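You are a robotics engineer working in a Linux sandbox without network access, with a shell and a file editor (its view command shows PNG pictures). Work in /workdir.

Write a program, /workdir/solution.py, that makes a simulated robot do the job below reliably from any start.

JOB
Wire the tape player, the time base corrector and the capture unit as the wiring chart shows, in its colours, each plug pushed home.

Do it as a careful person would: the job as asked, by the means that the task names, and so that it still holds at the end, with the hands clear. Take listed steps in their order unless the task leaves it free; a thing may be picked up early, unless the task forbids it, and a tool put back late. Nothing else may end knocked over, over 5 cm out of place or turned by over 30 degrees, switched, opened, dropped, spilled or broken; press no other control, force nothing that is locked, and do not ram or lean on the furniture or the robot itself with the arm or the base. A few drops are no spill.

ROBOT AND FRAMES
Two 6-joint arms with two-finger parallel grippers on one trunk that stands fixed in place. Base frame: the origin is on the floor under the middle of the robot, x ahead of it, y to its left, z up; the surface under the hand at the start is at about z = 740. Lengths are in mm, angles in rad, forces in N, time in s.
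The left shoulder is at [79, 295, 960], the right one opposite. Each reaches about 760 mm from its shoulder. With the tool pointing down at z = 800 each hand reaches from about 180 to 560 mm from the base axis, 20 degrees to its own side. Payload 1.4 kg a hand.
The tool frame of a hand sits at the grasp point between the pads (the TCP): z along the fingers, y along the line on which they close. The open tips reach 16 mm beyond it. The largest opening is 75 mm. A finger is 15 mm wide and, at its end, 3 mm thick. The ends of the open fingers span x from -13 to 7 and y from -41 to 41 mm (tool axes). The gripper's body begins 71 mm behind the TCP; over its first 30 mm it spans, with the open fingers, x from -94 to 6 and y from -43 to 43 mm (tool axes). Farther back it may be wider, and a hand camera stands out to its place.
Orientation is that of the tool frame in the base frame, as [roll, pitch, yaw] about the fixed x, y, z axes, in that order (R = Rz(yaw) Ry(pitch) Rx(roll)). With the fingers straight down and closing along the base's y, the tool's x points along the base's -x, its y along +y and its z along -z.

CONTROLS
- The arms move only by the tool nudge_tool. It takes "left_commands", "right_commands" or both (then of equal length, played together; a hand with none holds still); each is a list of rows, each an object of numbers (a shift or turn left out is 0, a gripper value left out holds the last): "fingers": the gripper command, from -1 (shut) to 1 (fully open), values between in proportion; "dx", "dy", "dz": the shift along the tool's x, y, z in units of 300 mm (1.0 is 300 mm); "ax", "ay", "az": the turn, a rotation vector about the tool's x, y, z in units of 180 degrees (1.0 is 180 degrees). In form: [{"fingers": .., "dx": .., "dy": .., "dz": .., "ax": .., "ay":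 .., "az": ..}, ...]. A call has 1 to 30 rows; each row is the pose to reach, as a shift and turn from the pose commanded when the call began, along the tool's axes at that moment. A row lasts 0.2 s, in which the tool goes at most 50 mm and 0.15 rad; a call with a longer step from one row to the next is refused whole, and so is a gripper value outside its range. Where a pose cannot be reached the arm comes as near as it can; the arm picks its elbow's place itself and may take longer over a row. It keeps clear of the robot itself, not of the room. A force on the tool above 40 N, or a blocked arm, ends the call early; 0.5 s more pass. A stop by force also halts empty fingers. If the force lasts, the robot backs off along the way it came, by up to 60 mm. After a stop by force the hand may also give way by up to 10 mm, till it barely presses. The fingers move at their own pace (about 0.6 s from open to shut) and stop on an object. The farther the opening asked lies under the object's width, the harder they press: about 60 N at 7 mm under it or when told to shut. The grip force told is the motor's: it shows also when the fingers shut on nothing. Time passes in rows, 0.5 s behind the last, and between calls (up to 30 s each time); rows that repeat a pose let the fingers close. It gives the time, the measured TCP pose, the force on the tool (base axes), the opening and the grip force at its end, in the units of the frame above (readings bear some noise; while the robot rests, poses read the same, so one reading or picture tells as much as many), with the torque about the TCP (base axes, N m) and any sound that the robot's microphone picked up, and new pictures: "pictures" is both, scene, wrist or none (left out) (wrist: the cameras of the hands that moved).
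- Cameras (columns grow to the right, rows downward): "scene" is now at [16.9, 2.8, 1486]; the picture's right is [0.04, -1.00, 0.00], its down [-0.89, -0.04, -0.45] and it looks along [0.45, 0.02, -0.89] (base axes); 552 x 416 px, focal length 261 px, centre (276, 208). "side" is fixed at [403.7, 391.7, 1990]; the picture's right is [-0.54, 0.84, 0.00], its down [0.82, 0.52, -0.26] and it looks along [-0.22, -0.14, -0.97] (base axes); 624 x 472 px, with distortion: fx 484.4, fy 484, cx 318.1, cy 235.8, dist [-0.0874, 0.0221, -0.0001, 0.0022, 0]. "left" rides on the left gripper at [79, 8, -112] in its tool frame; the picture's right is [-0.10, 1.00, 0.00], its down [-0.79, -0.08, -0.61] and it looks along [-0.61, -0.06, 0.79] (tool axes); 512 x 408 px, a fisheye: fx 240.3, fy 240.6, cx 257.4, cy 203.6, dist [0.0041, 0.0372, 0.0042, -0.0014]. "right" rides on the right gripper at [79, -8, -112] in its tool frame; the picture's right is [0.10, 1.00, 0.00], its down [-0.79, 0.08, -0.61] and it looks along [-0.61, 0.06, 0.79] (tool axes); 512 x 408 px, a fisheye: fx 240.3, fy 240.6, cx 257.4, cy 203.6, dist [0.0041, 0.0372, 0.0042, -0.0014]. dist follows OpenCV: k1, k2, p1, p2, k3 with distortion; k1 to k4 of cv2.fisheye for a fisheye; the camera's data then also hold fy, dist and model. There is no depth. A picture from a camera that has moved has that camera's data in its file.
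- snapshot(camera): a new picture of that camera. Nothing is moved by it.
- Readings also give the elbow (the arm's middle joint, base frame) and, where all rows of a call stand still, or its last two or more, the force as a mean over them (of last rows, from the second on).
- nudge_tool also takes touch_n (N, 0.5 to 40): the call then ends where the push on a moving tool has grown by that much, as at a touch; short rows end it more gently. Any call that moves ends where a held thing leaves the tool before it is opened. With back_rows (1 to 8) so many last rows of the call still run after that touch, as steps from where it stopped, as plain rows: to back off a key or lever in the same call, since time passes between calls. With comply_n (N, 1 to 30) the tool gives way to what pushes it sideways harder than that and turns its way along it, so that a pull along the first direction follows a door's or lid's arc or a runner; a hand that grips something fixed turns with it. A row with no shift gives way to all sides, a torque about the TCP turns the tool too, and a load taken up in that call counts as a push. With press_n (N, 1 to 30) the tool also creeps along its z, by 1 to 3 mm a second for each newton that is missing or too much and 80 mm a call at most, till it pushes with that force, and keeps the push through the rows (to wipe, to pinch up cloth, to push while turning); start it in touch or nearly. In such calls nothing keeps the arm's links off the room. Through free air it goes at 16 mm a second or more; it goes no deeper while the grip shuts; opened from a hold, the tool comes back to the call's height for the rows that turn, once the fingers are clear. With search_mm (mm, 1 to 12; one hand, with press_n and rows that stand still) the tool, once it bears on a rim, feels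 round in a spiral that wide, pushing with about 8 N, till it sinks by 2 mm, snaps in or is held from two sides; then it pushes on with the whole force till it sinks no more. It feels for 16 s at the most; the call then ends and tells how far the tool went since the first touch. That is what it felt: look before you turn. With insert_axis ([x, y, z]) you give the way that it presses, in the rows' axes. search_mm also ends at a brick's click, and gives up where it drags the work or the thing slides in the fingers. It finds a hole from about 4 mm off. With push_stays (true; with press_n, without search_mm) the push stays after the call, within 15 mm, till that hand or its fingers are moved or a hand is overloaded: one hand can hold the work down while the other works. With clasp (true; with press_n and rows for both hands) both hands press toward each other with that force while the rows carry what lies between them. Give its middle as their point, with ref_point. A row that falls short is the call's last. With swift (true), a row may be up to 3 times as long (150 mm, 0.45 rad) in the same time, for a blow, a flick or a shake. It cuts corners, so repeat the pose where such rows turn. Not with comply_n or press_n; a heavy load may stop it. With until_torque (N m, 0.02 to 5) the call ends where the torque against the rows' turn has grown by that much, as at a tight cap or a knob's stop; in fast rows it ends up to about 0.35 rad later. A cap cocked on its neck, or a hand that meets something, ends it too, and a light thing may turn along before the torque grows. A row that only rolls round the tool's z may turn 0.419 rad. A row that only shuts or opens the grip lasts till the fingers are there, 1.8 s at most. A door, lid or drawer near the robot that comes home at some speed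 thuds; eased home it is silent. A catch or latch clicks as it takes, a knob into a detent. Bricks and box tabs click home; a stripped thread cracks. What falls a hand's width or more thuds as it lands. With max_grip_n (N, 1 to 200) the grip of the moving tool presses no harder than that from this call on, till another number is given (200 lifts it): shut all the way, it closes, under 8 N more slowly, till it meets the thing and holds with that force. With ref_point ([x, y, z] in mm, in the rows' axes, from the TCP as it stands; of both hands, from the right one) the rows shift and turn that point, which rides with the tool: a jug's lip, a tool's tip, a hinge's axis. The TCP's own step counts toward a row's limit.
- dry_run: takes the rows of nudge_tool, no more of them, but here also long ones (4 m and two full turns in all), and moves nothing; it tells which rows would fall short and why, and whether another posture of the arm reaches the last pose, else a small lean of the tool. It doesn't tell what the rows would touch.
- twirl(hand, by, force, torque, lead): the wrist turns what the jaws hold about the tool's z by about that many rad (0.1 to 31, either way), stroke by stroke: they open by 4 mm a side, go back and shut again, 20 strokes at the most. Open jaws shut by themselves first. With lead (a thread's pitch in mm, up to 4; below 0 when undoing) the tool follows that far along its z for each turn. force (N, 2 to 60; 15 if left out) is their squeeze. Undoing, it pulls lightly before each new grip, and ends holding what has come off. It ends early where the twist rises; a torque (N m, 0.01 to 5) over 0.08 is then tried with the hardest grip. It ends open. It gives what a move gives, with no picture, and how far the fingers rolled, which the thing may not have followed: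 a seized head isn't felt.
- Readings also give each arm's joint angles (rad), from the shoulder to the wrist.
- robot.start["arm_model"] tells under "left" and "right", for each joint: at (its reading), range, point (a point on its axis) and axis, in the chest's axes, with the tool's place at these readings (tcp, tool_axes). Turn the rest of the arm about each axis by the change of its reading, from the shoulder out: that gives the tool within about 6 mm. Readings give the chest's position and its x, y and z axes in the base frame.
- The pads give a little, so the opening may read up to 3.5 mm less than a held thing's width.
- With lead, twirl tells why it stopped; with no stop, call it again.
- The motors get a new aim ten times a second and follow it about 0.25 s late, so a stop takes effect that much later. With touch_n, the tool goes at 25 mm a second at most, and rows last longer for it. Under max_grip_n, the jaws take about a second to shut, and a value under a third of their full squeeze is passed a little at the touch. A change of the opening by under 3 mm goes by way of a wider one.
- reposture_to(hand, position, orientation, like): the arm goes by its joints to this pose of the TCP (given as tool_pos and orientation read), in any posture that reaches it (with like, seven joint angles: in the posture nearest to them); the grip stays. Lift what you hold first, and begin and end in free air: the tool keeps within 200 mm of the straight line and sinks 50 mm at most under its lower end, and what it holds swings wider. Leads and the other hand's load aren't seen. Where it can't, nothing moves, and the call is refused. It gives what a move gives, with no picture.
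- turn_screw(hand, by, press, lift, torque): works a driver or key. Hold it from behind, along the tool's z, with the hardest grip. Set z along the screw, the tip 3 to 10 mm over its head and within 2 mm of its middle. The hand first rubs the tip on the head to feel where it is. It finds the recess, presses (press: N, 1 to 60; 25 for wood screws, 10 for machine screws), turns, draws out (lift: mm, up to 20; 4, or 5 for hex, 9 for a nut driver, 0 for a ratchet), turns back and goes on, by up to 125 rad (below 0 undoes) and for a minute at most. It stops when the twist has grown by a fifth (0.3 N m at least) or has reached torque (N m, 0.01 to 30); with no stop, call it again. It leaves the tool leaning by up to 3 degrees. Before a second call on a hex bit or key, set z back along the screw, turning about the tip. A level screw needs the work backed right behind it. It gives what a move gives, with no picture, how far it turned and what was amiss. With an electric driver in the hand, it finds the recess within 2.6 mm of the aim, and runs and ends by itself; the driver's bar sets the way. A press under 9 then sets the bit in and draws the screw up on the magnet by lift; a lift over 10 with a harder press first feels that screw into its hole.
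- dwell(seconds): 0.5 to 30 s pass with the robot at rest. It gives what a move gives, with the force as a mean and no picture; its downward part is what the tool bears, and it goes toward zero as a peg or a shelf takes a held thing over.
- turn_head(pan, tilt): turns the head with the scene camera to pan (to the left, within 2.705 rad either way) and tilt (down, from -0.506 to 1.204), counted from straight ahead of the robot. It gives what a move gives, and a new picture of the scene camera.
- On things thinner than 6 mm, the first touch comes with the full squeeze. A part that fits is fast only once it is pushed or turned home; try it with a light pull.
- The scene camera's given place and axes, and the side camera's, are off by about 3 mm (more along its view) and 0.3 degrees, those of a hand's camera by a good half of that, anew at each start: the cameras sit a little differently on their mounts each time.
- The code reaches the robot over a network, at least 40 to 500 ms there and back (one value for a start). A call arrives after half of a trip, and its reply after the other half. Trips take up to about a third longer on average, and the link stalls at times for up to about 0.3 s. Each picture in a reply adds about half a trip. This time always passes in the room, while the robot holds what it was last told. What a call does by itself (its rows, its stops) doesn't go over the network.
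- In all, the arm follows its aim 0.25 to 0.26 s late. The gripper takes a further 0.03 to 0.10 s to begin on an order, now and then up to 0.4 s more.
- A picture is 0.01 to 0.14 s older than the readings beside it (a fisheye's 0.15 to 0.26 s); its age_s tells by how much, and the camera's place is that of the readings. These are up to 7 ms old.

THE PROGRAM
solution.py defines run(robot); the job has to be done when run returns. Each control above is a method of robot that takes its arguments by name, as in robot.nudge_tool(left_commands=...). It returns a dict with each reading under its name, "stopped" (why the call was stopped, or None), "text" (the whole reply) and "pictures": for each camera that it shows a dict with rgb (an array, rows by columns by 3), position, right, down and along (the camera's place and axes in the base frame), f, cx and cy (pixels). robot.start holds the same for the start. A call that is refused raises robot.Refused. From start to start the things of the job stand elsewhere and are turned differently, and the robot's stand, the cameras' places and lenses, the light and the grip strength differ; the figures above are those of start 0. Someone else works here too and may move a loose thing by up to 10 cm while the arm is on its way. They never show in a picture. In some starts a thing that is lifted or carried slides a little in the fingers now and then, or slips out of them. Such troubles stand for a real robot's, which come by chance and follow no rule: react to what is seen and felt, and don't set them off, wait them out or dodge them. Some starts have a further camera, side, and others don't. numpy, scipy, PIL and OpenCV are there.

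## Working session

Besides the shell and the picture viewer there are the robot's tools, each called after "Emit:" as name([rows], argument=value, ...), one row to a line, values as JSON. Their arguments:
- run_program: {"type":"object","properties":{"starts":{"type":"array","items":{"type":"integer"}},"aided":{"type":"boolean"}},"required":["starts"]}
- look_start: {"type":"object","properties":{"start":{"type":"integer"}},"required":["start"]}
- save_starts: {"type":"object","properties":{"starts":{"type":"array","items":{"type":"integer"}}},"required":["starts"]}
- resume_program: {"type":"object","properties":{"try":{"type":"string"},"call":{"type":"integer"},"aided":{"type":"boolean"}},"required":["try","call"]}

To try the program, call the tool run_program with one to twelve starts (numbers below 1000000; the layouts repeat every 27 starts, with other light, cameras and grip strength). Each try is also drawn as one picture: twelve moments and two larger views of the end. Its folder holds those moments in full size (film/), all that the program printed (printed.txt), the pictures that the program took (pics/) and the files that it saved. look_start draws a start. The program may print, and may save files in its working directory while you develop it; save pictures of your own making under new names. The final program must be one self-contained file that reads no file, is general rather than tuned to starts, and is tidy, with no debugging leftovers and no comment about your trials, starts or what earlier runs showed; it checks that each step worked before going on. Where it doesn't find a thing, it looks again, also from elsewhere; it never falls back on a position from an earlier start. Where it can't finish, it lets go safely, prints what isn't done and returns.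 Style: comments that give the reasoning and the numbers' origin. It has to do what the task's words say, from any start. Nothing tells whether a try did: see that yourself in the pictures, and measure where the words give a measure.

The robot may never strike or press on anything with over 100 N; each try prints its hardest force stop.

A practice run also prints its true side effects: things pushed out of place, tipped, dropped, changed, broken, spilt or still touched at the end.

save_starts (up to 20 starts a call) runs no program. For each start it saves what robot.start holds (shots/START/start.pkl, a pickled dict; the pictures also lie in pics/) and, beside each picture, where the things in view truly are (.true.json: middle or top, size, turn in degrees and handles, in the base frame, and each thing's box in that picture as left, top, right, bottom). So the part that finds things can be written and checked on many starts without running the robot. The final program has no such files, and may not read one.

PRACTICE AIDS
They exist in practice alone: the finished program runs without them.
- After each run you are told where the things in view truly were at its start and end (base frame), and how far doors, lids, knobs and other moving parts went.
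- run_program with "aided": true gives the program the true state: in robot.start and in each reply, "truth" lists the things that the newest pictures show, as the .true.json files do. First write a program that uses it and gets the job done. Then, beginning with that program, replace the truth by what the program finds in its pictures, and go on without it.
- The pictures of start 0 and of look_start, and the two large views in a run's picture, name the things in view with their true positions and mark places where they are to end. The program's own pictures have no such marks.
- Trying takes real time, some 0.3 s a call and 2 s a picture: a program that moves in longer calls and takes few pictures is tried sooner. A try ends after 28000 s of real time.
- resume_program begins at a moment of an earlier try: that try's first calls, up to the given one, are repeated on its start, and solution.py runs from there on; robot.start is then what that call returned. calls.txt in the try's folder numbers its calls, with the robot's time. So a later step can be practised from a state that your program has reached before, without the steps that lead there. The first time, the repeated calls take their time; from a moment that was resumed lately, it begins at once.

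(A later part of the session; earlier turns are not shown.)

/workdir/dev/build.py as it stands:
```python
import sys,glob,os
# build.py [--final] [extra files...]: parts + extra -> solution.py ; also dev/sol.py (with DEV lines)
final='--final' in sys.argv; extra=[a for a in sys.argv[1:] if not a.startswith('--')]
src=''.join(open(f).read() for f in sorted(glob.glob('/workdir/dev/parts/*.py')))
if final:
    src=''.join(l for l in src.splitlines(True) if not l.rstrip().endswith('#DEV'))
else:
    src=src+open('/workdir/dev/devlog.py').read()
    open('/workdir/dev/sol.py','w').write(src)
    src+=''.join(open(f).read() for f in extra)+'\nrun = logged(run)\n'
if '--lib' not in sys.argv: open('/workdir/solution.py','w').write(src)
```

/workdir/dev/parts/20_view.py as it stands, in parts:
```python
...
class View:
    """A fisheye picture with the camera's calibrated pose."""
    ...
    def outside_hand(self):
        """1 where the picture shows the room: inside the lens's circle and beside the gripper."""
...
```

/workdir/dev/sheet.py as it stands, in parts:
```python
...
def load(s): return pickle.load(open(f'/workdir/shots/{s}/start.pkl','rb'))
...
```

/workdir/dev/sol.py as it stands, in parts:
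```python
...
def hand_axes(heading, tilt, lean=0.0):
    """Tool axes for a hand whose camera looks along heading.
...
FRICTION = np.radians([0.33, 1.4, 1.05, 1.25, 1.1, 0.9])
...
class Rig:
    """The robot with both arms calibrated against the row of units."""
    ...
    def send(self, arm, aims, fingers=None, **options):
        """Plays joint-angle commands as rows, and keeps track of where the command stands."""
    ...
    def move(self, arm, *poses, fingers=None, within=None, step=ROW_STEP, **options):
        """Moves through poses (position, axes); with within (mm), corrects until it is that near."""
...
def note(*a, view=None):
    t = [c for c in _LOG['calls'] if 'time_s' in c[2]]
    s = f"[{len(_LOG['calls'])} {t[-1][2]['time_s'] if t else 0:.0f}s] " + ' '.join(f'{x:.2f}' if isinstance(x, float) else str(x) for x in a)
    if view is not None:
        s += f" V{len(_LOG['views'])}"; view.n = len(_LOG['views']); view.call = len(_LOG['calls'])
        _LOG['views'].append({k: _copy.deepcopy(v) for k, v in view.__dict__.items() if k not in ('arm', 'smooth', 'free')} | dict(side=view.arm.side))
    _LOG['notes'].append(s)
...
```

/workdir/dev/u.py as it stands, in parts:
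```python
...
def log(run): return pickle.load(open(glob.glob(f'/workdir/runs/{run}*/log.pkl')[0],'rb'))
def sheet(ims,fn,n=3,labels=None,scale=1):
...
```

```bash
cd /workdir/dev; cut -c1-230 ../runs/006_start0/notes.txt
```

```text
[1 2s] send left 5 slack [-0.14 -0.72  0.81  0.75 -0.97 -1.49] F [ 1.9 -0.2  0. ] w 74.90 None
[2 5s] send right 11 slack [-0.45  0.81 -0.74 -1.3  -0.78 -1.68] F [-1.8  0.1 -1.3] w 75.00 None
[3 8s] send right 9 slack [-0.03  1.77 -0.36 -2.1   1.87  2.17] F [0.9 0.7 0.6] w 75.00 None
[4 8s] look right 13 tcp [ 328.42 -120.54  905.58] V0
[5 12s] send right 11 slack [ 0.5   2.77 -3.23  3.3   0.7  -1.67] F [-1.7  0.2 -1.6] w 75.00 None
[6 15s] send left 9 slack [ 0.56  0.42  0.33 -1.43  2.48  2.62] F [0.4 0.8 1.5] w 74.90 None
[7 15s] look left 16 tcp [336.83 128.65 893.46] V1
[8 19s] send left 7 slack [-0.48  0.89  0.38 -2.43 -2.47 -2.3 ] F [-1.  -0.1  1.2] w 74.90 None
[8 19s]   off [-6.95  3.83 -3.62] [1.12 1.01 1.86]
[9 20s] send left 2 slack [-0.71 -1.02 -1.19  0.92 -1.01 -0.76] F [-0.2 -0.2 -1.6] w 74.90 None
[9 20s]   off [ 4.66 -3.96  1.8 ] [-0.59 -1.65 -0.54]
[10 21s] send left 2 slack [-0.2  -1.35 -1.5   4.06  0.85  0.99] F [ 0.1 -0.4 -1.4] w 74.90 None
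[10 21s]   off [ 7.22 -2.43  3.08] [-0.79 -2.19 -0.38]
[11 23s] send left 2 slack [ 0.11  0.46 -1.    2.28  1.43  1.19] F [-2.1  0.8  1.3] w 74.90 None
[11 23s]   off [ 1.94 -2.34 -1.33] [-0.24 -0.3  -0.57]
[12 24s] send left 2 slack [-0.2  -1.57  0.85  0.55  1.25  1.05] F [ 2.1 -0.9 -1.9] w 74.90 None
[12 24s]   off [-3.72  1.33 -3.32] [ 0.35  1.11 -0.15]
[13 25s] send left 2 slack [-0.02 -1.52  1.01 -1.69  0.83  0.55] F [ 2.8  0.5 -1.3] w 74.90 None
[14 25s] look left 8 tcp [356.86 213.34 798.61] V2
[15 29s] send left 8 slack [-0.33  1.04 -1.08  3.32 -1.2  -0.49] F [-1.8 -0.6 -0.2] w 74.90 None
[15 29s]   off [ 8.36 -0.4  -2.37] [ 0.1  -2.2  -0.12]
[16 30s] send left 2 slack [-0.07  1.37 -1.15 -0.26 -0.89  0.83] F [-1.7 -0.2 -2. ] w 74.90 None
[16 30s]   off [-6.52  2.12  0.8 ] [0.19 1.64 0.16]
[17 31s] send left 2 slack [ 0.38 -0.89 -0.57 -2.59  0.75  0.91] F [ 0.8 -0.2 -1.4] w 74.90 None
[17 31s]   off [-3.64  2.33  3.18] [0.08 1.12 0.42]
[18 32s] send left 2 slack [ 0.56  1.05  0.67 -1.89  1.24  0.84] F [-0.6  0.6 -0.3] w 74.90 None
[18 32s]   off [-3.06  1.34  0.4 ] [0.03 0.69 0.14]
[19 34s] send left 2 slack [ 0.19  1.42 -0.93 -1.19  1.09  0.91] F [-2.1  2.1 -0.1] w 74.90 None
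[19 34s]   off [-0.36 -0.45 -0.29] [ 0.01  0.   -0.16]
[20 35s] send left 2 slack [-0.04  1.29 -0.97  0.86  1.16  0.99] F [-2.7  0.5 -0.8] w 74.90 None
[21 35s] look left 3 tcp [285.33 230.03 902.03] V3
[21 35s] [<yellow [301.1 246.3 747. ] h82.9 p0.0 s0.95>, <white [213.4 336.9 747. ] h87.1 p0.0 s0.92>, <yellow [340.1 228.7 747. ] h95.7 p0.0 s0.90>, <red [ 335.5 -135.4  747. ] h-95.7 p0.0 s0.88>, <white [258.5 343.7 747. ] h95.7
[21 35s] <yellow [339.7 229.5 747. ] h93.8 p0.0 s0.90>
[22 43s] send left 15 slack [-0.87  1.42  1.08 -0.89  1.33  1.42] F [-0.1 -0.1  2.4] w 28.10 None
[23 45s] send left 4 slack [ 0.23  1.46  1.09 -1.65  1.17  1.28] F [-0.7 -0.2  0.9] w 28.10 None
[23 45s]   off [-1.9  -0.23  0.39] [-0.04  0.41 -0.41]
[24 46s] send left 2 slack [-0.15  1.25  0.96 -0.95  1.07 -0.3 ] F [-0.4 -0.6  0.4] w 28.10 None
[24 46s]   off [ 0.9  -1.13 -0.99] [ 0.03 -0.16  0.93]
[25 48s] send left 2 slack [-0.38 -1.1  -0.62  1.1  -0.66 -1.81] F [-0.6 -0.3 -3.4] w 28.10 None
[25 48s]   off [ 2.51 -0.07 -0.03] [ 0.08 -0.32  1.2 ]
[26 49s] send left 2 slack [-0.19 -1.47  0.76  1.26 -1.2  -1.25] F [ 1.8 -0.9 -1.7] w 28.10 None
[26 49s]   off [ 0.07  1.   -0.48] [0.11 0.05 0.48]
[27 50s] send left 2 slack [ 0.27 -1.36 -0.73  1.29 -1.21 -0.67] F [ 0.6  0.3 -1.8] w 28.10 None
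[27 50s]   off [0.98 2.01 0.35] [ 0.09 -0.14  0.15]
[28 52s] send left 2 slack [ 0.59  0.85  0.81  1.36 -1.06  0.73] F [-0.1 -0.4  0. ] w 28.10 None
[29 52s] look left 4 tcp [340.83 235.07 817.07] V4
[29 52s] [<yellow [303. 246. 747.] h92.9 p0.0 s0.93>, <yellow [341.3 227.9 747. ] h100.0 p0.0 s0.91>, <yellow [342.4 182.4 747. ] h-70.0 p0.0 s0.59>]
[29 52s] <yellow [341.3 229.1 747. ] h95.4 p0.0 s0.91>
[30 55s] send left 7 slack [ 0.85  1.71 -1.02  2.25  1.49  2.06] F [-1.   1.7 -0.6] w 28.10 None
[30 55s]   off [ 1.32 -1.18 -0.85] [-1.27  0.05 -0.44]
[31 56s] send left 1 slack [ 0.18  1.21 -0.99  0.87  0.28  0.41] F [-2.   1.6  0.8] w 28.10 None
[31 56s]   off [-0.55  1.95  0.43] [ 0.92  0.13 -0.22]
[32 57s] send left 2 slack [-0.21 -1.02  0.87 -1.57 -1.79 -1.18] F [ 1.7 -1.7 -0.5] w 28.10 None
[32 57s]   off [-1.    2.49  1.5 ] [ 1.34  0.15 -0.53]
[33 58s] send left 1 slack [-0.49 -1.46  0.75 -1.   -1.54 -0.88] F [ 2.2 -1.5 -0.4] w 28.10 None
[33 58s]   off [ 0.62  0.31 -0.25] [ 0.36 -0.15 -0.41]
[34 58s] look left 4 tcp [339.92 263.49 814.46] V5
[34 58s] [<yellow [342.1 229.3 747. ] h100.0 p0.0 s0.91>, <yellow [304.  246.5 747. ] h94.3 p0.0 s0.88>, <yellow [306.7 226.4 747. ] h-92.9 p0.0 s0.58>]
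[34 58s] <yellow [342.2 229.6 747. ] h95.0 p0.0 s0.91>
[35 61s] send left 3 slack [ 0.    1.35 -0.56 -1.58 -0.86  0.5 ] F [-1.8  0.9  1. ] w 28.10 None
[35 61s]   off [-3.55 -2.38  2.58] [-0.6   3.04 -4.85]
[36 62s] send left 2 slack [-0.28  1.75  0.29 -1.27  1.13 -0.63] F [0.3 0.  1.3] w 28.10 None
[36 62s]   off [-7.53  0.48  0.36] [-0.44  3.62 -4.72]
[37 63s] send left 2 slack [-0.41  1.27 -1.23 -1.31  1.06  0.56] F [-1.5  0.7  0.8] w 28.10 None
[37 63s]   off [-7.96  0.27 -1.34] [-0.33  3.91 -4.7 ]
[38 65s] send left 2 slack [-0.37 -1.07 -0.54 -1.11  1.18 -0.76] F [-0.1 -0.3 -0.9] w 28.10 None
[38 65s]   off [-1.01 -1.9   0.73] [-0.55  2.78 -4.7 ]
[39 66s] send left 2 slack [-0.42 -1.54  0.28  0.92  0.93 -0.78] F [ 1.1 -1.4 -0.9] w 28.10 None
[39 66s]   off [-8.45  1.75 -1.38] [ 0.11  3.97 -4.94]
[40 67s] send left 2 slack [-0.32 -1.42 -1.06 -0.82 -0.86  0.57] F [ 0.3 -0.3 -0.9] w 28.10 None
[41 67s] look left 5 tcp [336.91 235.99 786.85] V6
[41 67s] [<yellow [342.9 228.5 747. ] h100.0 p0.0 s0.84>, <yellow [305.7 244.9 747. ] h94.3 p0.0 s0.80>, <yellow [342.5 208.1 747. ] h-70.0 p0.0 s0.61>]
[41 67s] <yellow [342.3 231.7 747. ] h94.8 p0.0 s0.84>
[41 67s] 3d <yellow [341.9 227.9 749.5] h94.2 p-7.0 s0.84>
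[42 70s] send left 2 slack [-0.53  0.86  0.42 -2.45 -1.07 -0.86] F [0.6 1.3 3.1] w 28.10 None
[42 70s]   off [-11.64   2.14   0.23] [ 0.32  4.66 -4.58]
[43 71s] send left 2 slack [-0.29 -0.91 -0.66 -0.74  0.45 -0.89] F [-1.1 -0.6 -0.4] w 28.10 None
[43 71s]   off [-0.88 -0.84  0.37] [-0.41  2.36 -4.39]
[44 72s] send left 2 slack [-0.1   0.86  0.93  0.95 -0.43 -0.88] F [-1.2  0.9  0.1] w 28.10 None
[44 72s]   off [-4.54 -3.07 -0.31] [-0.67  3.21 -4.66]
[45 74s] send left 2 slack [-0.3  -0.93  0.59  1.12  1.2   0.68] F [ 1.7 -1.6 -0.8] w 28.10 None
[45 74s]   off [-8.18  0.51 -0.71] [-0.35  3.78 -4.45]
[46 75s] send left 2 slack [-0.25  0.94 -0.53 -0.29  1.29 -0.12] F [-0.8  0.1  0.9] w 28.10 None
[46 75s]   off [-0.5  -1.96 -0.06] [-0.81  2.67 -4.91]
[47 76s] send left 2 slack [ 0.03 -1.04  0.48  1.44  1.41  1.27] F [ 2.4 -1.5 -1.7] w 28.10 None
[48 78s] send left 3 slack [-0.25  1.75  0.8  -0.32  1.01  1.18] F [ 0.  -0.2  1. ] w 28.10 None
[48 78s] z 16 [340.92 234.63 765.59]
[49 79s] send left 2 slack [-0.32  1.29 -0.25  1.52 -0.95  0.64] F [-2.   0.2  0.7] w 28.10 None
[49 79s] z 14 [343.69 233.57 761.53]
[50 80s] send left 2 slack [-0.32  1.42  0.97  1.32 -0.89 -0.41] F [0.  0.1 1.2] w 28.10 None
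[50 80s] z 12 [339.18 235.86 759.74]
[51 82s] send left 2 slack [-0.26  1.49  1.1  -0.81 -1.4   0.57] F [ 0.2 -0.2  2.5] w 28.10 None
[51 82s] z 10 [339.44 236.25 757.85]
[52 83s] send left 2 slack [ 0.2   1.81  1.15 -1.46 -1.29 -0.72] F [-1.1  0.4  5.4] w 28.10 None
[52 83s] z 8 [339.66 237.12 757.54]
[53 84s] send left 1 slack [ 0.4   1.97  1.33 -1.87 -1.32 -1.09] F [-1.1  0.4  7.4] w 28.10 None
[53 84s] z 6 [339.81 235.96 756.95]
[54 84s] look left 4 tcp [339.62 236.73 758.13] V7
[55 86s] send left 3 slack [ 0.3   1.35  1.08 -0.07 -1.64 -0.85] F [0.9 0.7 7.9] w 12.90 None
[56 86s] look left 5 tcp [345.07 236.17 757.63] V8
[57 89s] send left 3 slack [-0.03 -1.73 -1.42  3.46 -0.24 -0.44] F [-0.3  0.  -2.4] w 12.90 None
[58 89s] look left 0 tcp [343.14 233.64 789.78] V9
[59 93s] send left 16 slack [ 0.57 -1.83  1.41 -3.78 -0.63 -3.02] F [ 2.2 -0.8 -0.6] w 12.90 None
[60 95s] send left 4 slack [-0.15 -1.42  0.93 -1.09 -1.07 -0.73] F [ 2.7 -1.5 -1.1] w 12.90 None
[60 95s]   off [-0.91 -1.02 -0.33] [ 0.08  0.02 -0.42]
[61 96s] send left 2 slack [-0.48 -1.37 -0.54  1.3   1.23  1.82] F [-0.5  1.6 -2.1] w 12.90 None
[61 96s]   off [ 1.54 -3.38  1.51] [-0.12 -0.22 -1.53]
[62 98s] send left 2 slack [-0.56  1.02  1.13  0.89  1.23  1.19] F [ 0.3 -0.5  0.5] w 12.90 None
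[62 98s]   off [-0.05 -1.7   0.97] [ 0.08  0.07 -0.54]
[63 99s] send left 2 slack [-0.3   1.29  0.83 -1.08  0.99  0.54] F [-0.6  0.1  1.3] w 12.90 None
[63 99s]   off [-1.57  1.39 -1.49] [0.12 0.3  0.38]
[64 100s] send left 2 slack [ 0.16 -1.14 -0.84 -0.74 -0.82 -0.78] F [-0.6  0.6 -1.7] w 12.90 None
[64 100s]   off [ 2.01  1.12 -0.18] [-0.1  -0.36  0.59]
[65 102s] send left 2 slack [ 0.42 -1.06 -0.91  1.01 -1.25 -1.11] F [ 0.1  0.5 -2.2] w 12.90 None
[66 102s] look left 12 tcp [347.49 151.27 801.  ] V10
[67 104s] send left 3 slack [-0.57  0.95 -1.31 -1.29 -1.54 -1.59] F [-2.2  0.7  0.9] w 12.90 None
[67 104s]   off [-4.05 -1.43 -1.49] [0.24 0.34 0.11]
[68 105s] send left 1 slack [-0.32  1.29 -1.06 -1.1  -1.11 -0.58] F [-2.3  1.4  0.7] w 12.90 None
[68 105s]   off [ 0.19  0.24 -0.41] [ 0.18 -0.03 -0.25]
[69 107s] send left 2 slack [-0.09 -0.94 -1.01  0.96 -0.36  1.08] F [ 0.1  0.4 -2.1] w 12.90 None
[69 107s]   off [ 0.04 -0.58 -0.03] [-0.38  0.25 -0.44]
[70 108s] send left 2 slack [0.25 0.96 0.82 1.12 1.36 0.96] F [ 0.  -0.1  1.2] w 12.90 None
[70 108s]   off [-0.58  0.36 -0.59] [-0.41  0.46 -0.22]
[71 109s] send left 2 slack [ 0.55  1.33 -0.78 -0.87  1.18  0.99] F [-1.8  0.6  1.5] w 12.90 None
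[71 109s]   off [ 0.88  0.82 -0.06] [-0.04 -0.02  0.11]
[72 110s] send left 2 slack [ 0.48 -0.97 -0.04  0.67  1.03  0.83] F [ 2.5 -1.1 -1.9] w 12.90 None
[73 110s] look left 10 tcp [380.89 157.03 780.8 ] V11
[74 112s] send left 2 slack [ 0.44 -1.35 -1.42 -0.83 -0.81 -0.51] F [ 0.1  0.2 -2.1] w 12.90 None
[74 112s]   off [-2.74  3.1  -1.94] [0.42 0.27 0.19]
[75 114s] send left 2 slack [ 0.23  0.93 -0.94  1.09 -1.1   0.61] F [-1.7  1.1  0.9] w 12.90 None
[75 114s]   off [ 0.71 -1.02  0.45] [-0.06 -0.15 -0.14]
[76 115s] send left 2 slack [-0.16 -0.86  0.8   1.08 -1.01  0.94] F [ 2.5 -0.5 -2.3] w 12.90 None
[76 115s]   off [-0.33 -1.95  0.61] [-0.12 -0.1  -0.36]
[77 116s] send left 2 slack [-0.51  0.98  1.06  1.15  0.7   0.76] F [0.3 0.5 1.6] w 12.90 None
[77 116s]   off [-0.84 -1.34 -0.05] [-0.15  0.12 -0.14]
[78 118s] send left 2 slack [-0.26  1.39  1.01 -0.96  1.08 -0.64] F [-0.1 -0.5  1.9] w 12.90 None
[78 118s]   off [-0.18  0.6  -0.26] [0.01 0.06 0.15]
[79 119s] send left 2 slack [ 0.09  1.33 -0.64 -0.92 -0.73 -0.87] F [-3.4  2.1  0.1] w 12.90 None
[80 119s] look left 11 tcp [389.25 151.72 786.02] V12
```

```bash
cd /workdir/dev; cat >> u.py <<'E'
def LOG(run): return pickle.load(open(sorted(glob.glob(f'/workdir/runs/{run}*/log.pkl'))[0],'rb'))
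def views(L):
    import sol
    out=[]
    for d in L['views']:
        v=sol.View.__new__(sol.View); v.__dict__.update(d); v.free=v.outside_hand()
        v.smooth=np.dstack([cv2.GaussianBlur(v.rgb.astype(np.float32),(0,0),0.6),v.free]); out.append(v)
    return out
E
python3 -c "
from u import *
L=LOG('006'); V=views(L)
for i,(n,k,r) in enumerate(L['calls']):
    if 'left_joint angles' in r and i in (13,21,28,33,36,38,44,52,64): print(i+1,r['left_joint angles'])
for v in V: print(v.call,v.place_in_tool,np.degrees(Ro.from_matrix(v.axes_in_tool@V[-1].axes_in_tool.T).as_rotvec()))
sheet([v.rgb for v in V[4:]],'a.png',3,list(range(4,13)))
"
```

```text
22 [0.138, 0.152, 0.0, 2.269, 0.656, 1.648, 1.417]
37 [0.422, 0.463, 0.0, 2.129, 0.824, 2.107, 2.021]
39 [0.424, 0.459, 0.0, 2.131, 0.826, 2.114, 2.018]
45 [0.421, 0.501, 0.0, 2.147, 0.764, 2.108, 2.023]
53 [0.426, 0.546, 0.0, 2.147, 0.703, 2.114, 2.023]
65 [0.611, 0.127, 0.0, 2.548, -0.129, 1.906, 0.482]
4 [  75.96   -5.05 -109.48] [ 0.29 -1.62 -9.92]
7 [  76.86    4.72 -108.93] [-0.14 -1.54 -0.89]
14 [  79.75    7.7  -111.7 ] [-0.01 -0.19 -0.15]
21 [  78.94    7.58 -111.81] [ 0.01  0.07 -0.04]
29 [  79.01    8.03 -111.59] [-0.16 -0.11  0.06]
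34 [  79.33    8.35 -112.12] [-0.23  0.07  0.15]
41 [  79.23    7.68 -111.94] [-0.18 -0.02  0.02]
54 [  79.47    8.23 -111.62] [-0.06 -0.06  0.12]
56 [  79.24    7.82 -111.83] [-0.1  -0.09  0.03]
58 [  78.82   10.12 -111.59] [-0.79 -0.19  0.41]
66 [  79.55    7.76 -111.92] [-0.01  0.02 -0.06]
73 [  79.69    7.74 -111.92] [-0.   -0.02  0.03]
80 [  79.63    7.96 -112.1 ] [0. 0. 0.]
```

View /workdir/dev/v/a.png

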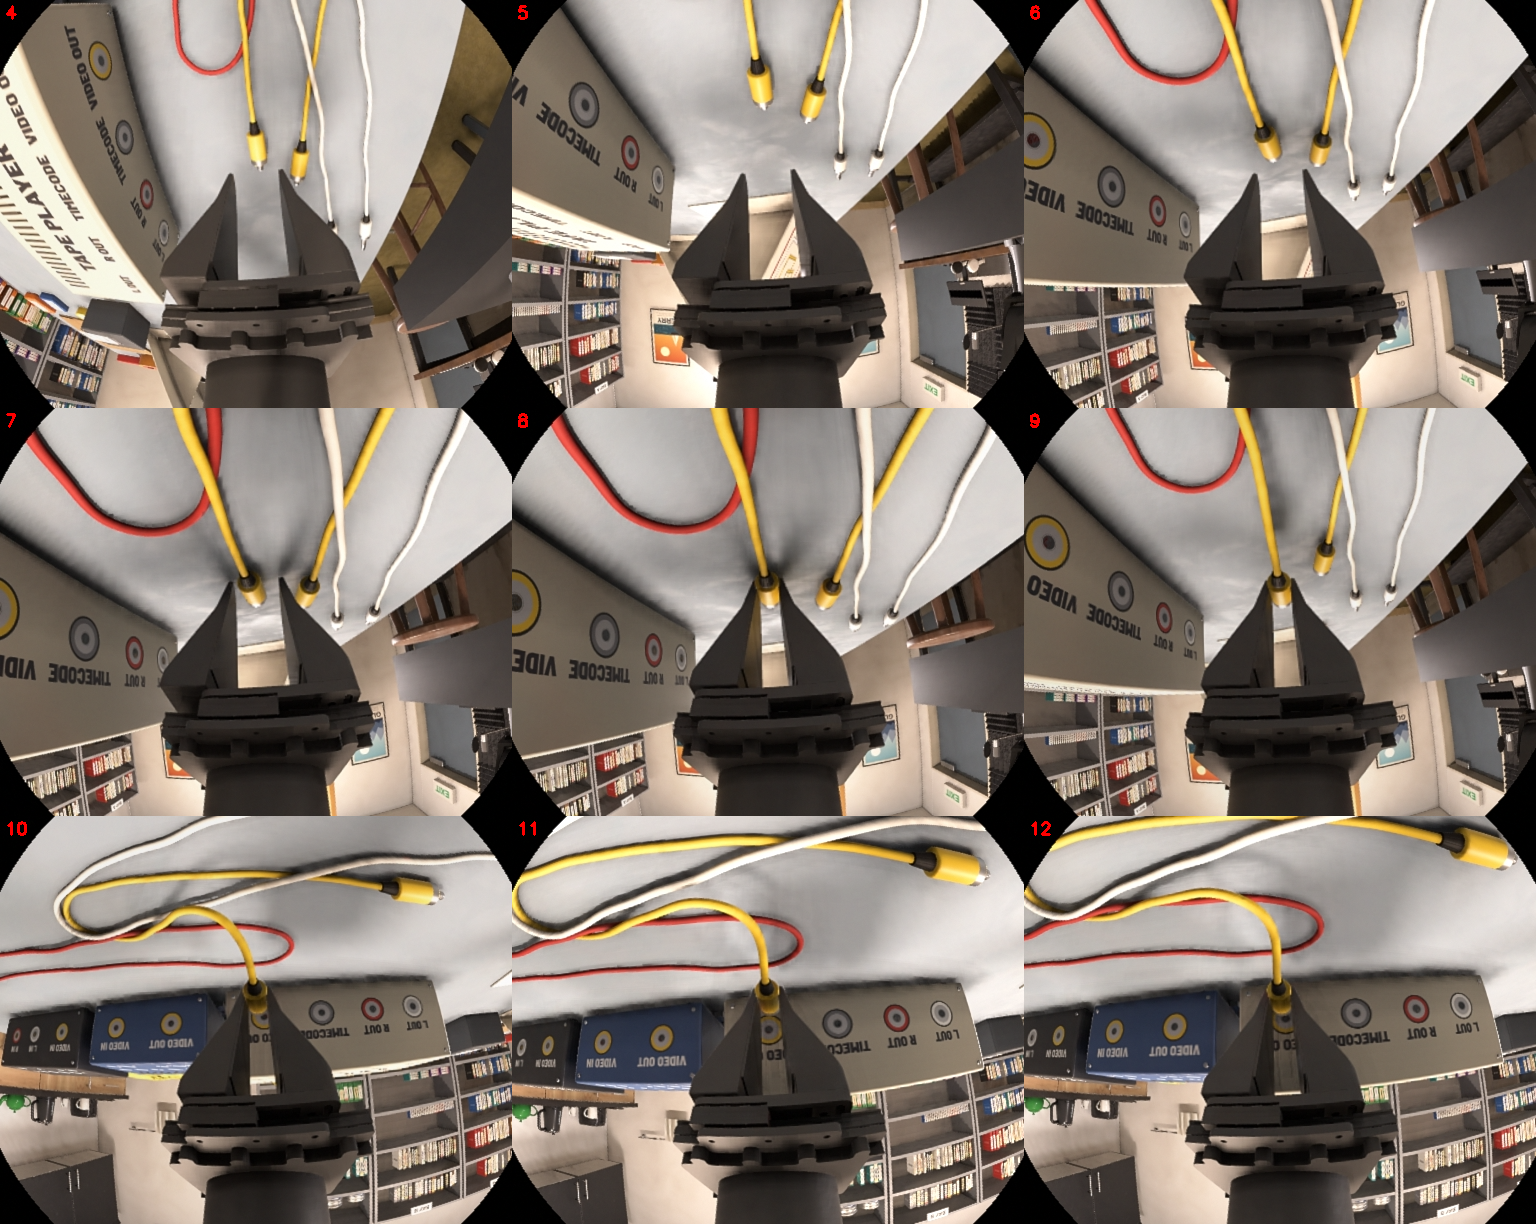

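```bash
cd /workdir/dev; cat > x2.py <<'E'
def run(robot):
    rig=Rig(robot); D=np.radians; a=rig.arms['left']
    rig.move(a,(np.array([300,300,990.]),hand_axes(0,0)),(np.array([340,120,880.]),hand_axes(0,D(35))))
    rig.send(a,[a.aim]*5)
    aim=a.aim.copy(); q0=a.q.copy()
    def go(new,hold):
        nonlocal aim
        a.aim=aim; rig.send(a,[new]*hold); aim=new
        note('S',np.degrees(aim-q0),np.degrees(a.q-q0),np.degrees(aim-a.q))
    for sg in (1,-1):
        for k in range(13): go(aim+sg*FRICTION*0.25,2)
        go(aim,10)
    for sg in (1,-1,1):
        go(aim+sg*FRICTION*2.2,1); go(aim,1); go(aim,1); go(aim,10)
        for k in range(4): go(aim+sg*D(0.08),2)
E
python3 build.py x2.py
```

```text
(no output)
```

Emit:
run_program(starts=[0], aided=true)

```text
start 0: the program ran to its end; ended at 79 s after 54 calls; force stops 0; side effects: none; picture: runs/007_start0/film.png
truly, at the start (base frame, mm): white lead middle [275.0, 184.0, 744.0]; white plug middle [213.0, 368.0, 747.0], turned 13.0 degrees; white plug middle [255.0, 374.0, 747.0], turned 14.0 degrees; red lead middle [344.0, 38.0, 743.0]; red plug middle [286.0, -145.0, 747.0], turned -12.0 degrees; red plug middle [327.0, -155.0, 747.0], turned 162.0 degrees; yellow lead middle [315.0, 137.0, 743.0]; yellow plug middle [303.0, 267.0, 747.0], turned -2.0 degrees; yellow plug middle [340.0, 249.0, 747.0], turned -166.0 degrees; yellow lead middle [296.0, -243.0, 743.0]; yellow plug middle [312.0, -365.0, 747.0], turned 28.0 degrees; yellow plug middle [352.0, -353.0, 747.0], turned -171.0 degrees
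truly, at the end (base frame, mm): white lead middle [275.0, 184.0, 744.0]; white plug middle [213.0, 368.0, 747.0], turned 13.0 degrees; white plug middle [255.0, 374.0, 747.0], turned 14.0 degrees; red lead middle [344.0, 38.0, 743.0]; red plug middle [286.0, -145.0, 747.0], turned -12.0 degrees; red plug middle [327.0, -155.0, 747.0], turned 162.0 degrees; yellow lead middle [315.0, 137.0, 743.0]; yellow plug middle [303.0, 267.0, 747.0], turned -2.0 degrees; yellow plug middle [340.0, 249.0, 747.0], turned -166.0 degrees; yellow lead middle [296.0, -243.0, 743.0]; yellow plug middle [312.0, -365.0, 747.0], turned 28.0 degrees; yellow plug middle [352.0, -353.0, 747.0], turned -171.0 degrees
```

```bash
cd /workdir/dev; grep ' S ' ../runs/007_start0/notes.txt
```

```text
[3 7s] S [0.41 1.75 1.31 0.18 1.37 1.12] [0.08 0.31 0.07 0.03 0.47 0.36] [0.33 1.44 1.24 0.15 0.91 0.77]
[4 8s] S [0.5  2.1  1.58 0.49 1.65 1.35] [0.24 0.68 0.11 0.2  0.86 0.65] [0.26 1.42 1.46 0.29 0.79 0.7 ]
[5 10s] S [0.58 2.45 1.84 0.8  1.92 1.57] [0.32 1.11 0.33 0.15 0.96 1.02] [0.26 1.34 1.51 0.66 0.96 0.55]
[6 11s] S [0.66 2.8  2.1  1.12 2.2  1.8 ] [0.51 1.61 0.55 0.2  1.29 1.37] [0.15 1.19 1.55 0.91 0.91 0.43]
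[7 12s] S [0.74 3.15 2.36 1.43 2.47 2.02] [0.68 1.85 1.13 0.21 1.67 1.75] [0.07 1.3  1.23 1.22 0.81 0.27]
[8 14s] S [0.83 3.5  2.62 1.74 2.75 2.25] [0.67 2.74 1.27 0.23 1.88 1.92] [0.15 0.76 1.36 1.51 0.87 0.33]
[9 15s] S [0.91 3.85 2.89 2.05 3.02 2.47] [0.68 2.8  1.87 0.36 2.03 2.05] [0.23 1.05 1.02 1.69 1.   0.43]
[10 16s] S [0.99 4.2  3.15 2.37 3.3  2.7 ] [0.83 3.45 1.93 0.7  2.49 2.45] [0.16 0.75 1.22 1.67 0.81 0.25]
[11 18s] S [1.07 4.55 3.41 2.68 3.57 2.92] [0.91 3.43 1.99 0.7  2.93 2.46] [0.16 1.12 1.42 1.98 0.64 0.46]
[12 19s] S [1.16 4.9  3.67 2.99 3.85 3.15] [0.91 3.8  2.26 0.8  3.01 2.61] [0.24 1.1  1.41 2.19 0.84 0.54]
[13 20s] S [1.24 5.25 3.94 3.3  4.12 3.37] [0.92 4.34 2.74 1.14 3.14 2.71] [0.32 0.91 1.2  2.17 0.99 0.67]
[14 22s] S [1.32 5.6  4.2  3.62 4.4  3.6 ] [0.98 4.39 2.76 1.7  3.32 3.07] [0.34 1.21 1.44 1.92 1.08 0.53]
[15 23s] S [1.4  5.95 4.46 3.93 4.67 3.82] [1.03 4.6  2.99 1.77 3.68 3.16] [0.37 1.35 1.47 2.16 0.99 0.66]
[16 26s] S [1.4  5.95 4.46 3.93 4.67 3.82] [1.09 4.73 2.94 1.92 3.78 3.19] [0.31 1.22 1.53 2.01 0.89 0.64]
[17 27s] S [1.32 5.6  4.2  3.62 4.4  3.6 ] [1.07 4.74 2.98 1.86 3.78 3.17] [0.25 0.86 1.22 1.76 0.62 0.43]
[18 28s] S [1.24 5.25 3.94 3.3  4.12 3.37] [0.98 4.66 3.05 1.74 3.67 2.94] [0.25 0.59 0.89 1.56 0.46 0.43]
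[19 30s] S [1.16 4.9  3.67 2.99 3.85 3.15] [0.95 4.71 3.   1.75 3.85 3.04] [ 0.2   0.19  0.67  1.24 -0.    0.11]
[20 31s] S [1.07 4.55 3.41 2.68 3.57 2.92] [0.98 4.69 3.   1.7  3.78 2.93] [ 0.09 -0.14  0.41  0.98 -0.21 -0.01]
[21 32s] S [0.99 4.2  3.15 2.37 3.3  2.7 ] [0.93 4.61 3.07 1.55 3.78 2.84] [ 0.06 -0.41  0.08  0.82 -0.48 -0.14]
[22 33s] S [0.91 3.85 2.89 2.05 3.02 2.47] [0.85 4.59 2.93 1.68 3.82 2.96] [ 0.06 -0.74 -0.04  0.37 -0.79 -0.49]
[23 35s] S [0.83 3.5  2.62 1.74 2.75 2.25] [0.84 4.63 2.77 1.8  3.82 2.96] [-0.02 -1.13 -0.15 -0.06 -1.07 -0.71]
[24 36s] S [0.74 3.15 2.36 1.43 2.47 2.02] [0.68 4.49 2.54 1.55 3.25 2.63] [ 0.06 -1.34 -0.18 -0.12 -0.77 -0.6 ]
[25 37s] S [0.66 2.8  2.1  1.12 2.2  1.8 ] [0.69 4.1  2.42 1.54 3.24 2.67] [-0.03 -1.3  -0.32 -0.42 -1.04 -0.87]
[26 38s] S [0.58 2.45 1.84 0.8  1.92 1.57] [0.7  3.74 2.23 1.34 3.08 2.77] [-0.12 -1.29 -0.39 -0.53 -1.15 -1.2 ]
[27 40s] S [0.5  2.1  1.58 0.49 1.65 1.35] [0.57 3.34 1.79 0.95 2.46 2.14] [-0.08 -1.24 -0.22 -0.46 -0.81 -0.79]
[28 41s] S [0.41 1.75 1.31 0.18 1.37 1.12] [0.58 2.9  1.83 0.33 2.47 2.05] [-0.17 -1.15 -0.52 -0.15 -1.1  -0.92]
[29 42s] S [ 0.33  1.4   1.05 -0.13  1.1   0.9 ] [ 0.58  2.84  1.51 -0.01  2.19  2.09] [-0.25 -1.44 -0.46 -0.12 -1.09 -1.19]
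[30 45s] S [ 0.33  1.4   1.05 -0.13  1.1   0.9 ] [0.51 2.85 1.35 0.1  2.03 2.1 ] [-0.18 -1.45 -0.3  -0.23 -0.93 -1.2 ]
[31 46s] S [1.06 4.48 3.36 2.62 3.52 2.88] [1.09 3.11 1.76 0.67 2.63 2.65] [-0.03  1.37  1.6   1.95  0.89  0.23]
[32 48s] S [1.06 4.48 3.36 2.62 3.52 2.88] [1.11 3.19 1.96 0.74 2.79 2.64] [-0.05  1.29  1.4   1.88  0.73  0.24]
[33 49s] S [1.06 4.48 3.36 2.62 3.52 2.88] [1.12 3.16 2.02 0.71 2.8  2.65] [-0.06  1.32  1.34  1.91  0.72  0.23]
[34 51s] S [1.06 4.48 3.36 2.62 3.52 2.88] [1.13 3.21 1.98 0.88 2.83 2.73] [-0.08  1.27  1.38  1.73  0.69  0.15]
[35 53s] S [1.14 4.56 3.44 2.7  3.6  2.96] [1.17 3.31 2.13 0.81 2.87 2.72] [-0.03  1.25  1.31  1.88  0.73  0.24]
[36 54s] S [1.22 4.64 3.52 2.78 3.68 3.04] [1.13 3.69 2.09 0.99 2.88 2.71] [0.09 0.95 1.43 1.79 0.8  0.33]
[37 55s] S [1.3  4.72 3.6  2.86 3.76 3.12] [1.1  3.64 2.19 0.89 2.83 2.57] [0.2  1.08 1.41 1.97 0.93 0.55]
[38 57s] S [1.38 4.8  3.68 2.94 3.84 3.2 ] [1.16 3.61 2.37 0.94 2.88 2.69] [0.22 1.19 1.31 2.   0.96 0.51]
[39 58s] S [0.65 1.72 1.37 0.19 1.42 1.22] [0.68 2.9  1.62 0.72 2.49 2.19] [-0.03 -1.18 -0.25 -0.53 -1.07 -0.97]
[40 59s] S [0.65 1.72 1.37 0.19 1.42 1.22] [0.7  2.74 1.42 0.68 2.43 2.26] [-0.05 -1.02 -0.05 -0.49 -1.01 -1.04]
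[41 60s] S [0.65 1.72 1.37 0.19 1.42 1.22] [0.68 2.75 1.34 0.73 2.42 2.25] [-0.03 -1.03  0.03 -0.54 -1.   -1.03]
[42 63s] S [0.65 1.72 1.37 0.19 1.42 1.22] [0.71 2.73 1.3  0.67 2.45 2.23] [-0.06 -1.01  0.07 -0.48 -1.03 -1.01]
[43 64s] S [0.57 1.64 1.29 0.11 1.34 1.14] [0.7  2.75 1.23 0.72 2.45 2.22] [-0.13 -1.11  0.06 -0.61 -1.11 -1.08]
[44 66s] S [0.49 1.56 1.21 0.03 1.26 1.06] [0.71 2.73 1.19 0.73 2.49 2.22] [-0.22 -1.17  0.02 -0.7  -1.23 -1.16]
[45 67s] S [ 0.41  1.48  1.13 -0.05  1.18  0.98] [0.57 2.66 1.22 0.36 1.96 1.93] [-0.16 -1.18 -0.09 -0.41 -0.78 -0.95]
[46 68s] S [ 0.33  1.4   1.05 -0.13  1.1   0.9 ] [0.58 2.71 1.09 0.45 1.97 1.94] [-0.25 -1.31 -0.04 -0.58 -0.87 -1.04]
[47 69s] S [1.06 4.48 3.36 2.62 3.52 2.88] [1.11 3.11 1.85 0.59 2.46 2.41] [-0.05  1.37  1.51  2.03  1.06  0.47]
[48 70s] S [1.06 4.48 3.36 2.62 3.52 2.88] [1.09 3.26 2.13 0.56 2.7  2.5 ] [-0.04  1.22  1.23  2.05  0.82  0.38]
[49 71s] S [1.06 4.48 3.36 2.62 3.52 2.88] [1.13 3.28 2.13 0.58 2.77 2.45] [-0.07  1.2   1.23  2.04  0.75  0.43]
[50 74s] S [1.06 4.48 3.36 2.62 3.52 2.88] [1.09 3.31 2.15 0.62 2.69 2.44] [-0.04  1.17  1.21  1.99  0.83  0.44]
[51 75s] S [1.14 4.56 3.44 2.7  3.6  2.96] [1.08 3.57 2.17 0.57 2.69 2.56] [0.06 0.99 1.27 2.12 0.91 0.4 ]
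[52 77s] S [1.22 4.64 3.52 2.78 3.68 3.04] [1.08 3.56 2.22 0.54 2.69 2.56] [0.14 1.08 1.3  2.23 0.99 0.48]
[53 78s] S [1.3  4.72 3.6  2.86 3.76 3.12] [1.14 3.78 2.27 0.71 2.68 2.6 ] [0.16 0.94 1.33 2.14 1.08 0.52]
[54 79s] S [1.38 4.8  3.68 2.94 3.84 3.2 ] [1.18 3.78 2.31 0.75 2.79 2.68] [0.2  1.02 1.37 2.18 1.05 0.52]
```

```bash
cd /workdir/dev; python3 -c "
from u import *
L=LOG('007')
np.set_printoptions(precision=3)
for i,(n,k,r) in enumerate(L['calls']):
    if 14<=i<25 or 30<=i<46: print(i+1,r['left_joint angles'],r['left_tool_pos'],r['left_orientation'],'|',r['right_joint angles'][:4],r['right_tool_pos'],r['right_orientation'])
"
```

```text
15 [0.698, 0.103, 0.0, 2.332, 0.382, 2.002, 0.637] [314.3, 146.0, 840.4] [2.995, 0.515, 3.114] | [0.723, 0.194, 0.0, 1.471] [258.6, -88.5, 1014.9] [-3.141, 0.011, -3.123]
16 [0.7, 0.103, 0.0, 2.334, 0.382, 2.002, 0.637] [313.9, 146.3, 840.0] [2.991, 0.513, 3.112] | [0.723, 0.194, 0.0, 1.471] [258.6, -88.5, 1014.9] [-3.141, 0.011, -3.123]
17 [0.698, 0.105, 0.0, 2.334, 0.382, 2.002, 0.637] [313.9, 146.4, 839.8] [2.991, 0.513, 3.112] | [0.723, 0.194, 0.0, 1.471] [258.6, -88.5, 1014.9] [-3.141, 0.011, -3.123]
18 [0.698, 0.103, 0.0, 2.334, 0.382, 2.004, 0.635] [314.1, 146.6, 839.9] [2.992, 0.513, 3.11] | [0.723, 0.194, 0.0, 1.471] [258.6, -88.5, 1014.9] [-3.141, 0.011, -3.123]
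19 [0.696, 0.103, 0.0, 2.334, 0.38, 2.004, 0.635] [314.6, 147.0, 840.0] [2.99, 0.515, 3.112] | [0.723, 0.194, 0.0, 1.471] [258.6, -88.5, 1014.9] [-3.141, 0.011, -3.123]
20 [0.698, 0.103, 0.0, 2.332, 0.38, 2.004, 0.635] [314.6, 146.6, 840.1] [2.991, 0.515, 3.11] | [0.723, 0.194, 0.0, 1.471] [258.6, -88.5, 1014.9] [-3.141, 0.011, -3.123]
21 [0.696, 0.103, 0.0, 2.332, 0.38, 2.004, 0.634] [315.0, 146.7, 840.3] [2.992, 0.517, 3.11] | [0.723, 0.194, 0.0, 1.471] [258.6, -88.5, 1014.9] [-3.141, 0.011, -3.123]
22 [0.695, 0.101, 0.0, 2.332, 0.38, 2.004, 0.632] [315.6, 146.8, 840.9] [2.993, 0.518, 3.114] | [0.723, 0.194, 0.0, 1.471] [258.6, -88.6, 1014.9] [-3.141, 0.011, -3.123]
23 [0.695, 0.101, 0.0, 2.33, 0.38, 2.004, 0.632] [316.0, 146.5, 841.3] [2.993, 0.518, 3.114] | [0.723, 0.194, 0.0, 1.471] [258.6, -88.5, 1014.9] [-3.141, 0.011, -3.123]
24 [0.693, 0.101, 0.0, 2.323, 0.379, 1.997, 0.63] [317.7, 144.3, 842.8] [3.006, 0.52, 3.115] | [0.723, 0.194, 0.0, 1.471] [258.6, -88.5, 1014.9] [-3.141, 0.011, -3.123]
25 [0.693, 0.094, 0.0, 2.321, 0.377, 1.995, 0.63] [318.9, 143.2, 845.2] [3.013, 0.527, 3.119] | [0.723, 0.194, 0.0, 1.471] [258.6, -88.5, 1014.9] [-3.141, 0.011, -3.123]
31 [0.7, 0.075, 0.0, 2.313, 0.361, 1.983, 0.628] [324.3, 133.7, 853.5] [3.054, 0.555, 3.129] | [0.723, 0.194, 0.0, 1.471] [258.6, -88.6, 1014.9] [-3.141, 0.011, -3.123]
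32 [0.7, 0.077, 0.0, 2.314, 0.363, 1.986, 0.628] [323.2, 135.1, 852.2] [3.047, 0.552, 3.126] | [0.723, 0.194, 0.0, 1.471] [258.6, -88.6, 1014.9] [-3.141, 0.011, -3.123]
33 [0.7, 0.077, 0.0, 2.314, 0.365, 1.986, 0.628] [323.0, 135.2, 852.1] [3.047, 0.552, 3.126] | [0.723, 0.194, 0.0, 1.471] [258.6, -88.6, 1014.9] [-3.141, 0.011, -3.123]
34 [0.7, 0.077, 0.0, 2.316, 0.365, 1.986, 0.628] [322.6, 135.5, 851.9] [3.045, 0.55, 3.126] | [0.723, 0.194, 0.0, 1.471] [258.6, -88.6, 1014.9] [-3.141, 0.011, -3.123]
35 [0.7, 0.079, 0.0, 2.318, 0.365, 1.986, 0.628] [321.9, 136.0, 850.8] [3.042, 0.548, 3.124] | [0.723, 0.194, 0.0, 1.471] [258.6, -88.6, 1014.9] [-3.141, 0.011, -3.123]
36 [0.7, 0.086, 0.0, 2.318, 0.367, 1.988, 0.628] [321.1, 137.0, 848.9] [3.035, 0.541, 3.121] | [0.723, 0.194, 0.0, 1.471] [258.6, -88.6, 1014.9] [-3.141, 0.011, -3.123]
37 [0.7, 0.086, 0.0, 2.318, 0.367, 1.988, 0.628] [321.0, 137.2, 848.8] [3.035, 0.541, 3.119] | [0.723, 0.194, 0.0, 1.471] [258.6, -88.6, 1014.9] [-3.141, 0.011, -3.123]
38 [0.702, 0.086, 0.0, 2.321, 0.367, 1.988, 0.63] [319.9, 137.8, 848.1] [3.033, 0.539, 3.119] | [0.723, 0.194, 0.0, 1.471] [258.6, -88.6, 1014.9] [-3.141, 0.011, -3.123]
39 [0.693, 0.072, 0.0, 2.309, 0.363, 1.983, 0.621] [326.1, 134.9, 855.1] [3.055, 0.557, 3.129] | [0.723, 0.194, 0.0, 1.471] [258.6, -88.6, 1014.9] [-3.141, 0.011, -3.123]
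40 [0.693, 0.07, 0.0, 2.304, 0.363, 1.979, 0.621] [327.3, 133.5, 856.9] [3.062, 0.562, 3.133] | [0.723, 0.194, 0.0, 1.471] [258.6, -88.6, 1014.9] [-3.141, 0.011, -3.123]
41 [0.693, 0.07, 0.0, 2.304, 0.363, 1.979, 0.621] [327.5, 133.4, 857.1] [3.062, 0.562, 3.133] | [0.723, 0.194, 0.0, 1.471] [258.6, -88.6, 1014.9] [-3.141, 0.011, -3.123]
42 [0.693, 0.07, 0.0, 2.302, 0.363, 1.979, 0.621] [327.9, 133.0, 857.5] [3.063, 0.564, 3.133] | [0.723, 0.194, 0.0, 1.471] [258.6, -88.6, 1014.9] [-3.141, 0.011, -3.123]
43 [0.693, 0.07, 0.0, 2.302, 0.363, 1.979, 0.621] [328.1, 132.9, 857.7] [3.063, 0.564, 3.133] | [0.723, 0.194, 0.0, 1.471] [258.6, -88.6, 1014.9] [-3.141, 0.011, -3.123]
44 [0.693, 0.07, 0.0, 2.3, 0.363, 1.979, 0.62] [328.3, 132.8, 858.0] [3.063, 0.565, 3.133] | [0.723, 0.194, 0.0, 1.471] [258.6, -88.6, 1014.9] [-3.141, 0.011, -3.123]
45 [0.691, 0.068, 0.0, 2.3, 0.356, 1.972, 0.618] [329.0, 131.5, 858.3] [3.073, 0.565, 3.133] | [0.723, 0.194, 0.0, 1.471] [258.6, -88.6, 1014.9] [-3.141, 0.011, -3.123]
46 [0.691, 0.068, 0.0, 2.3, 0.356, 1.97, 0.616] [329.3, 131.2, 858.6] [3.073, 0.565, 3.133] | [0.723, 0.194, 0.0, 1.471] [258.6, -88.6, 1014.9] [-3.141, 0.011, -3.123]
```

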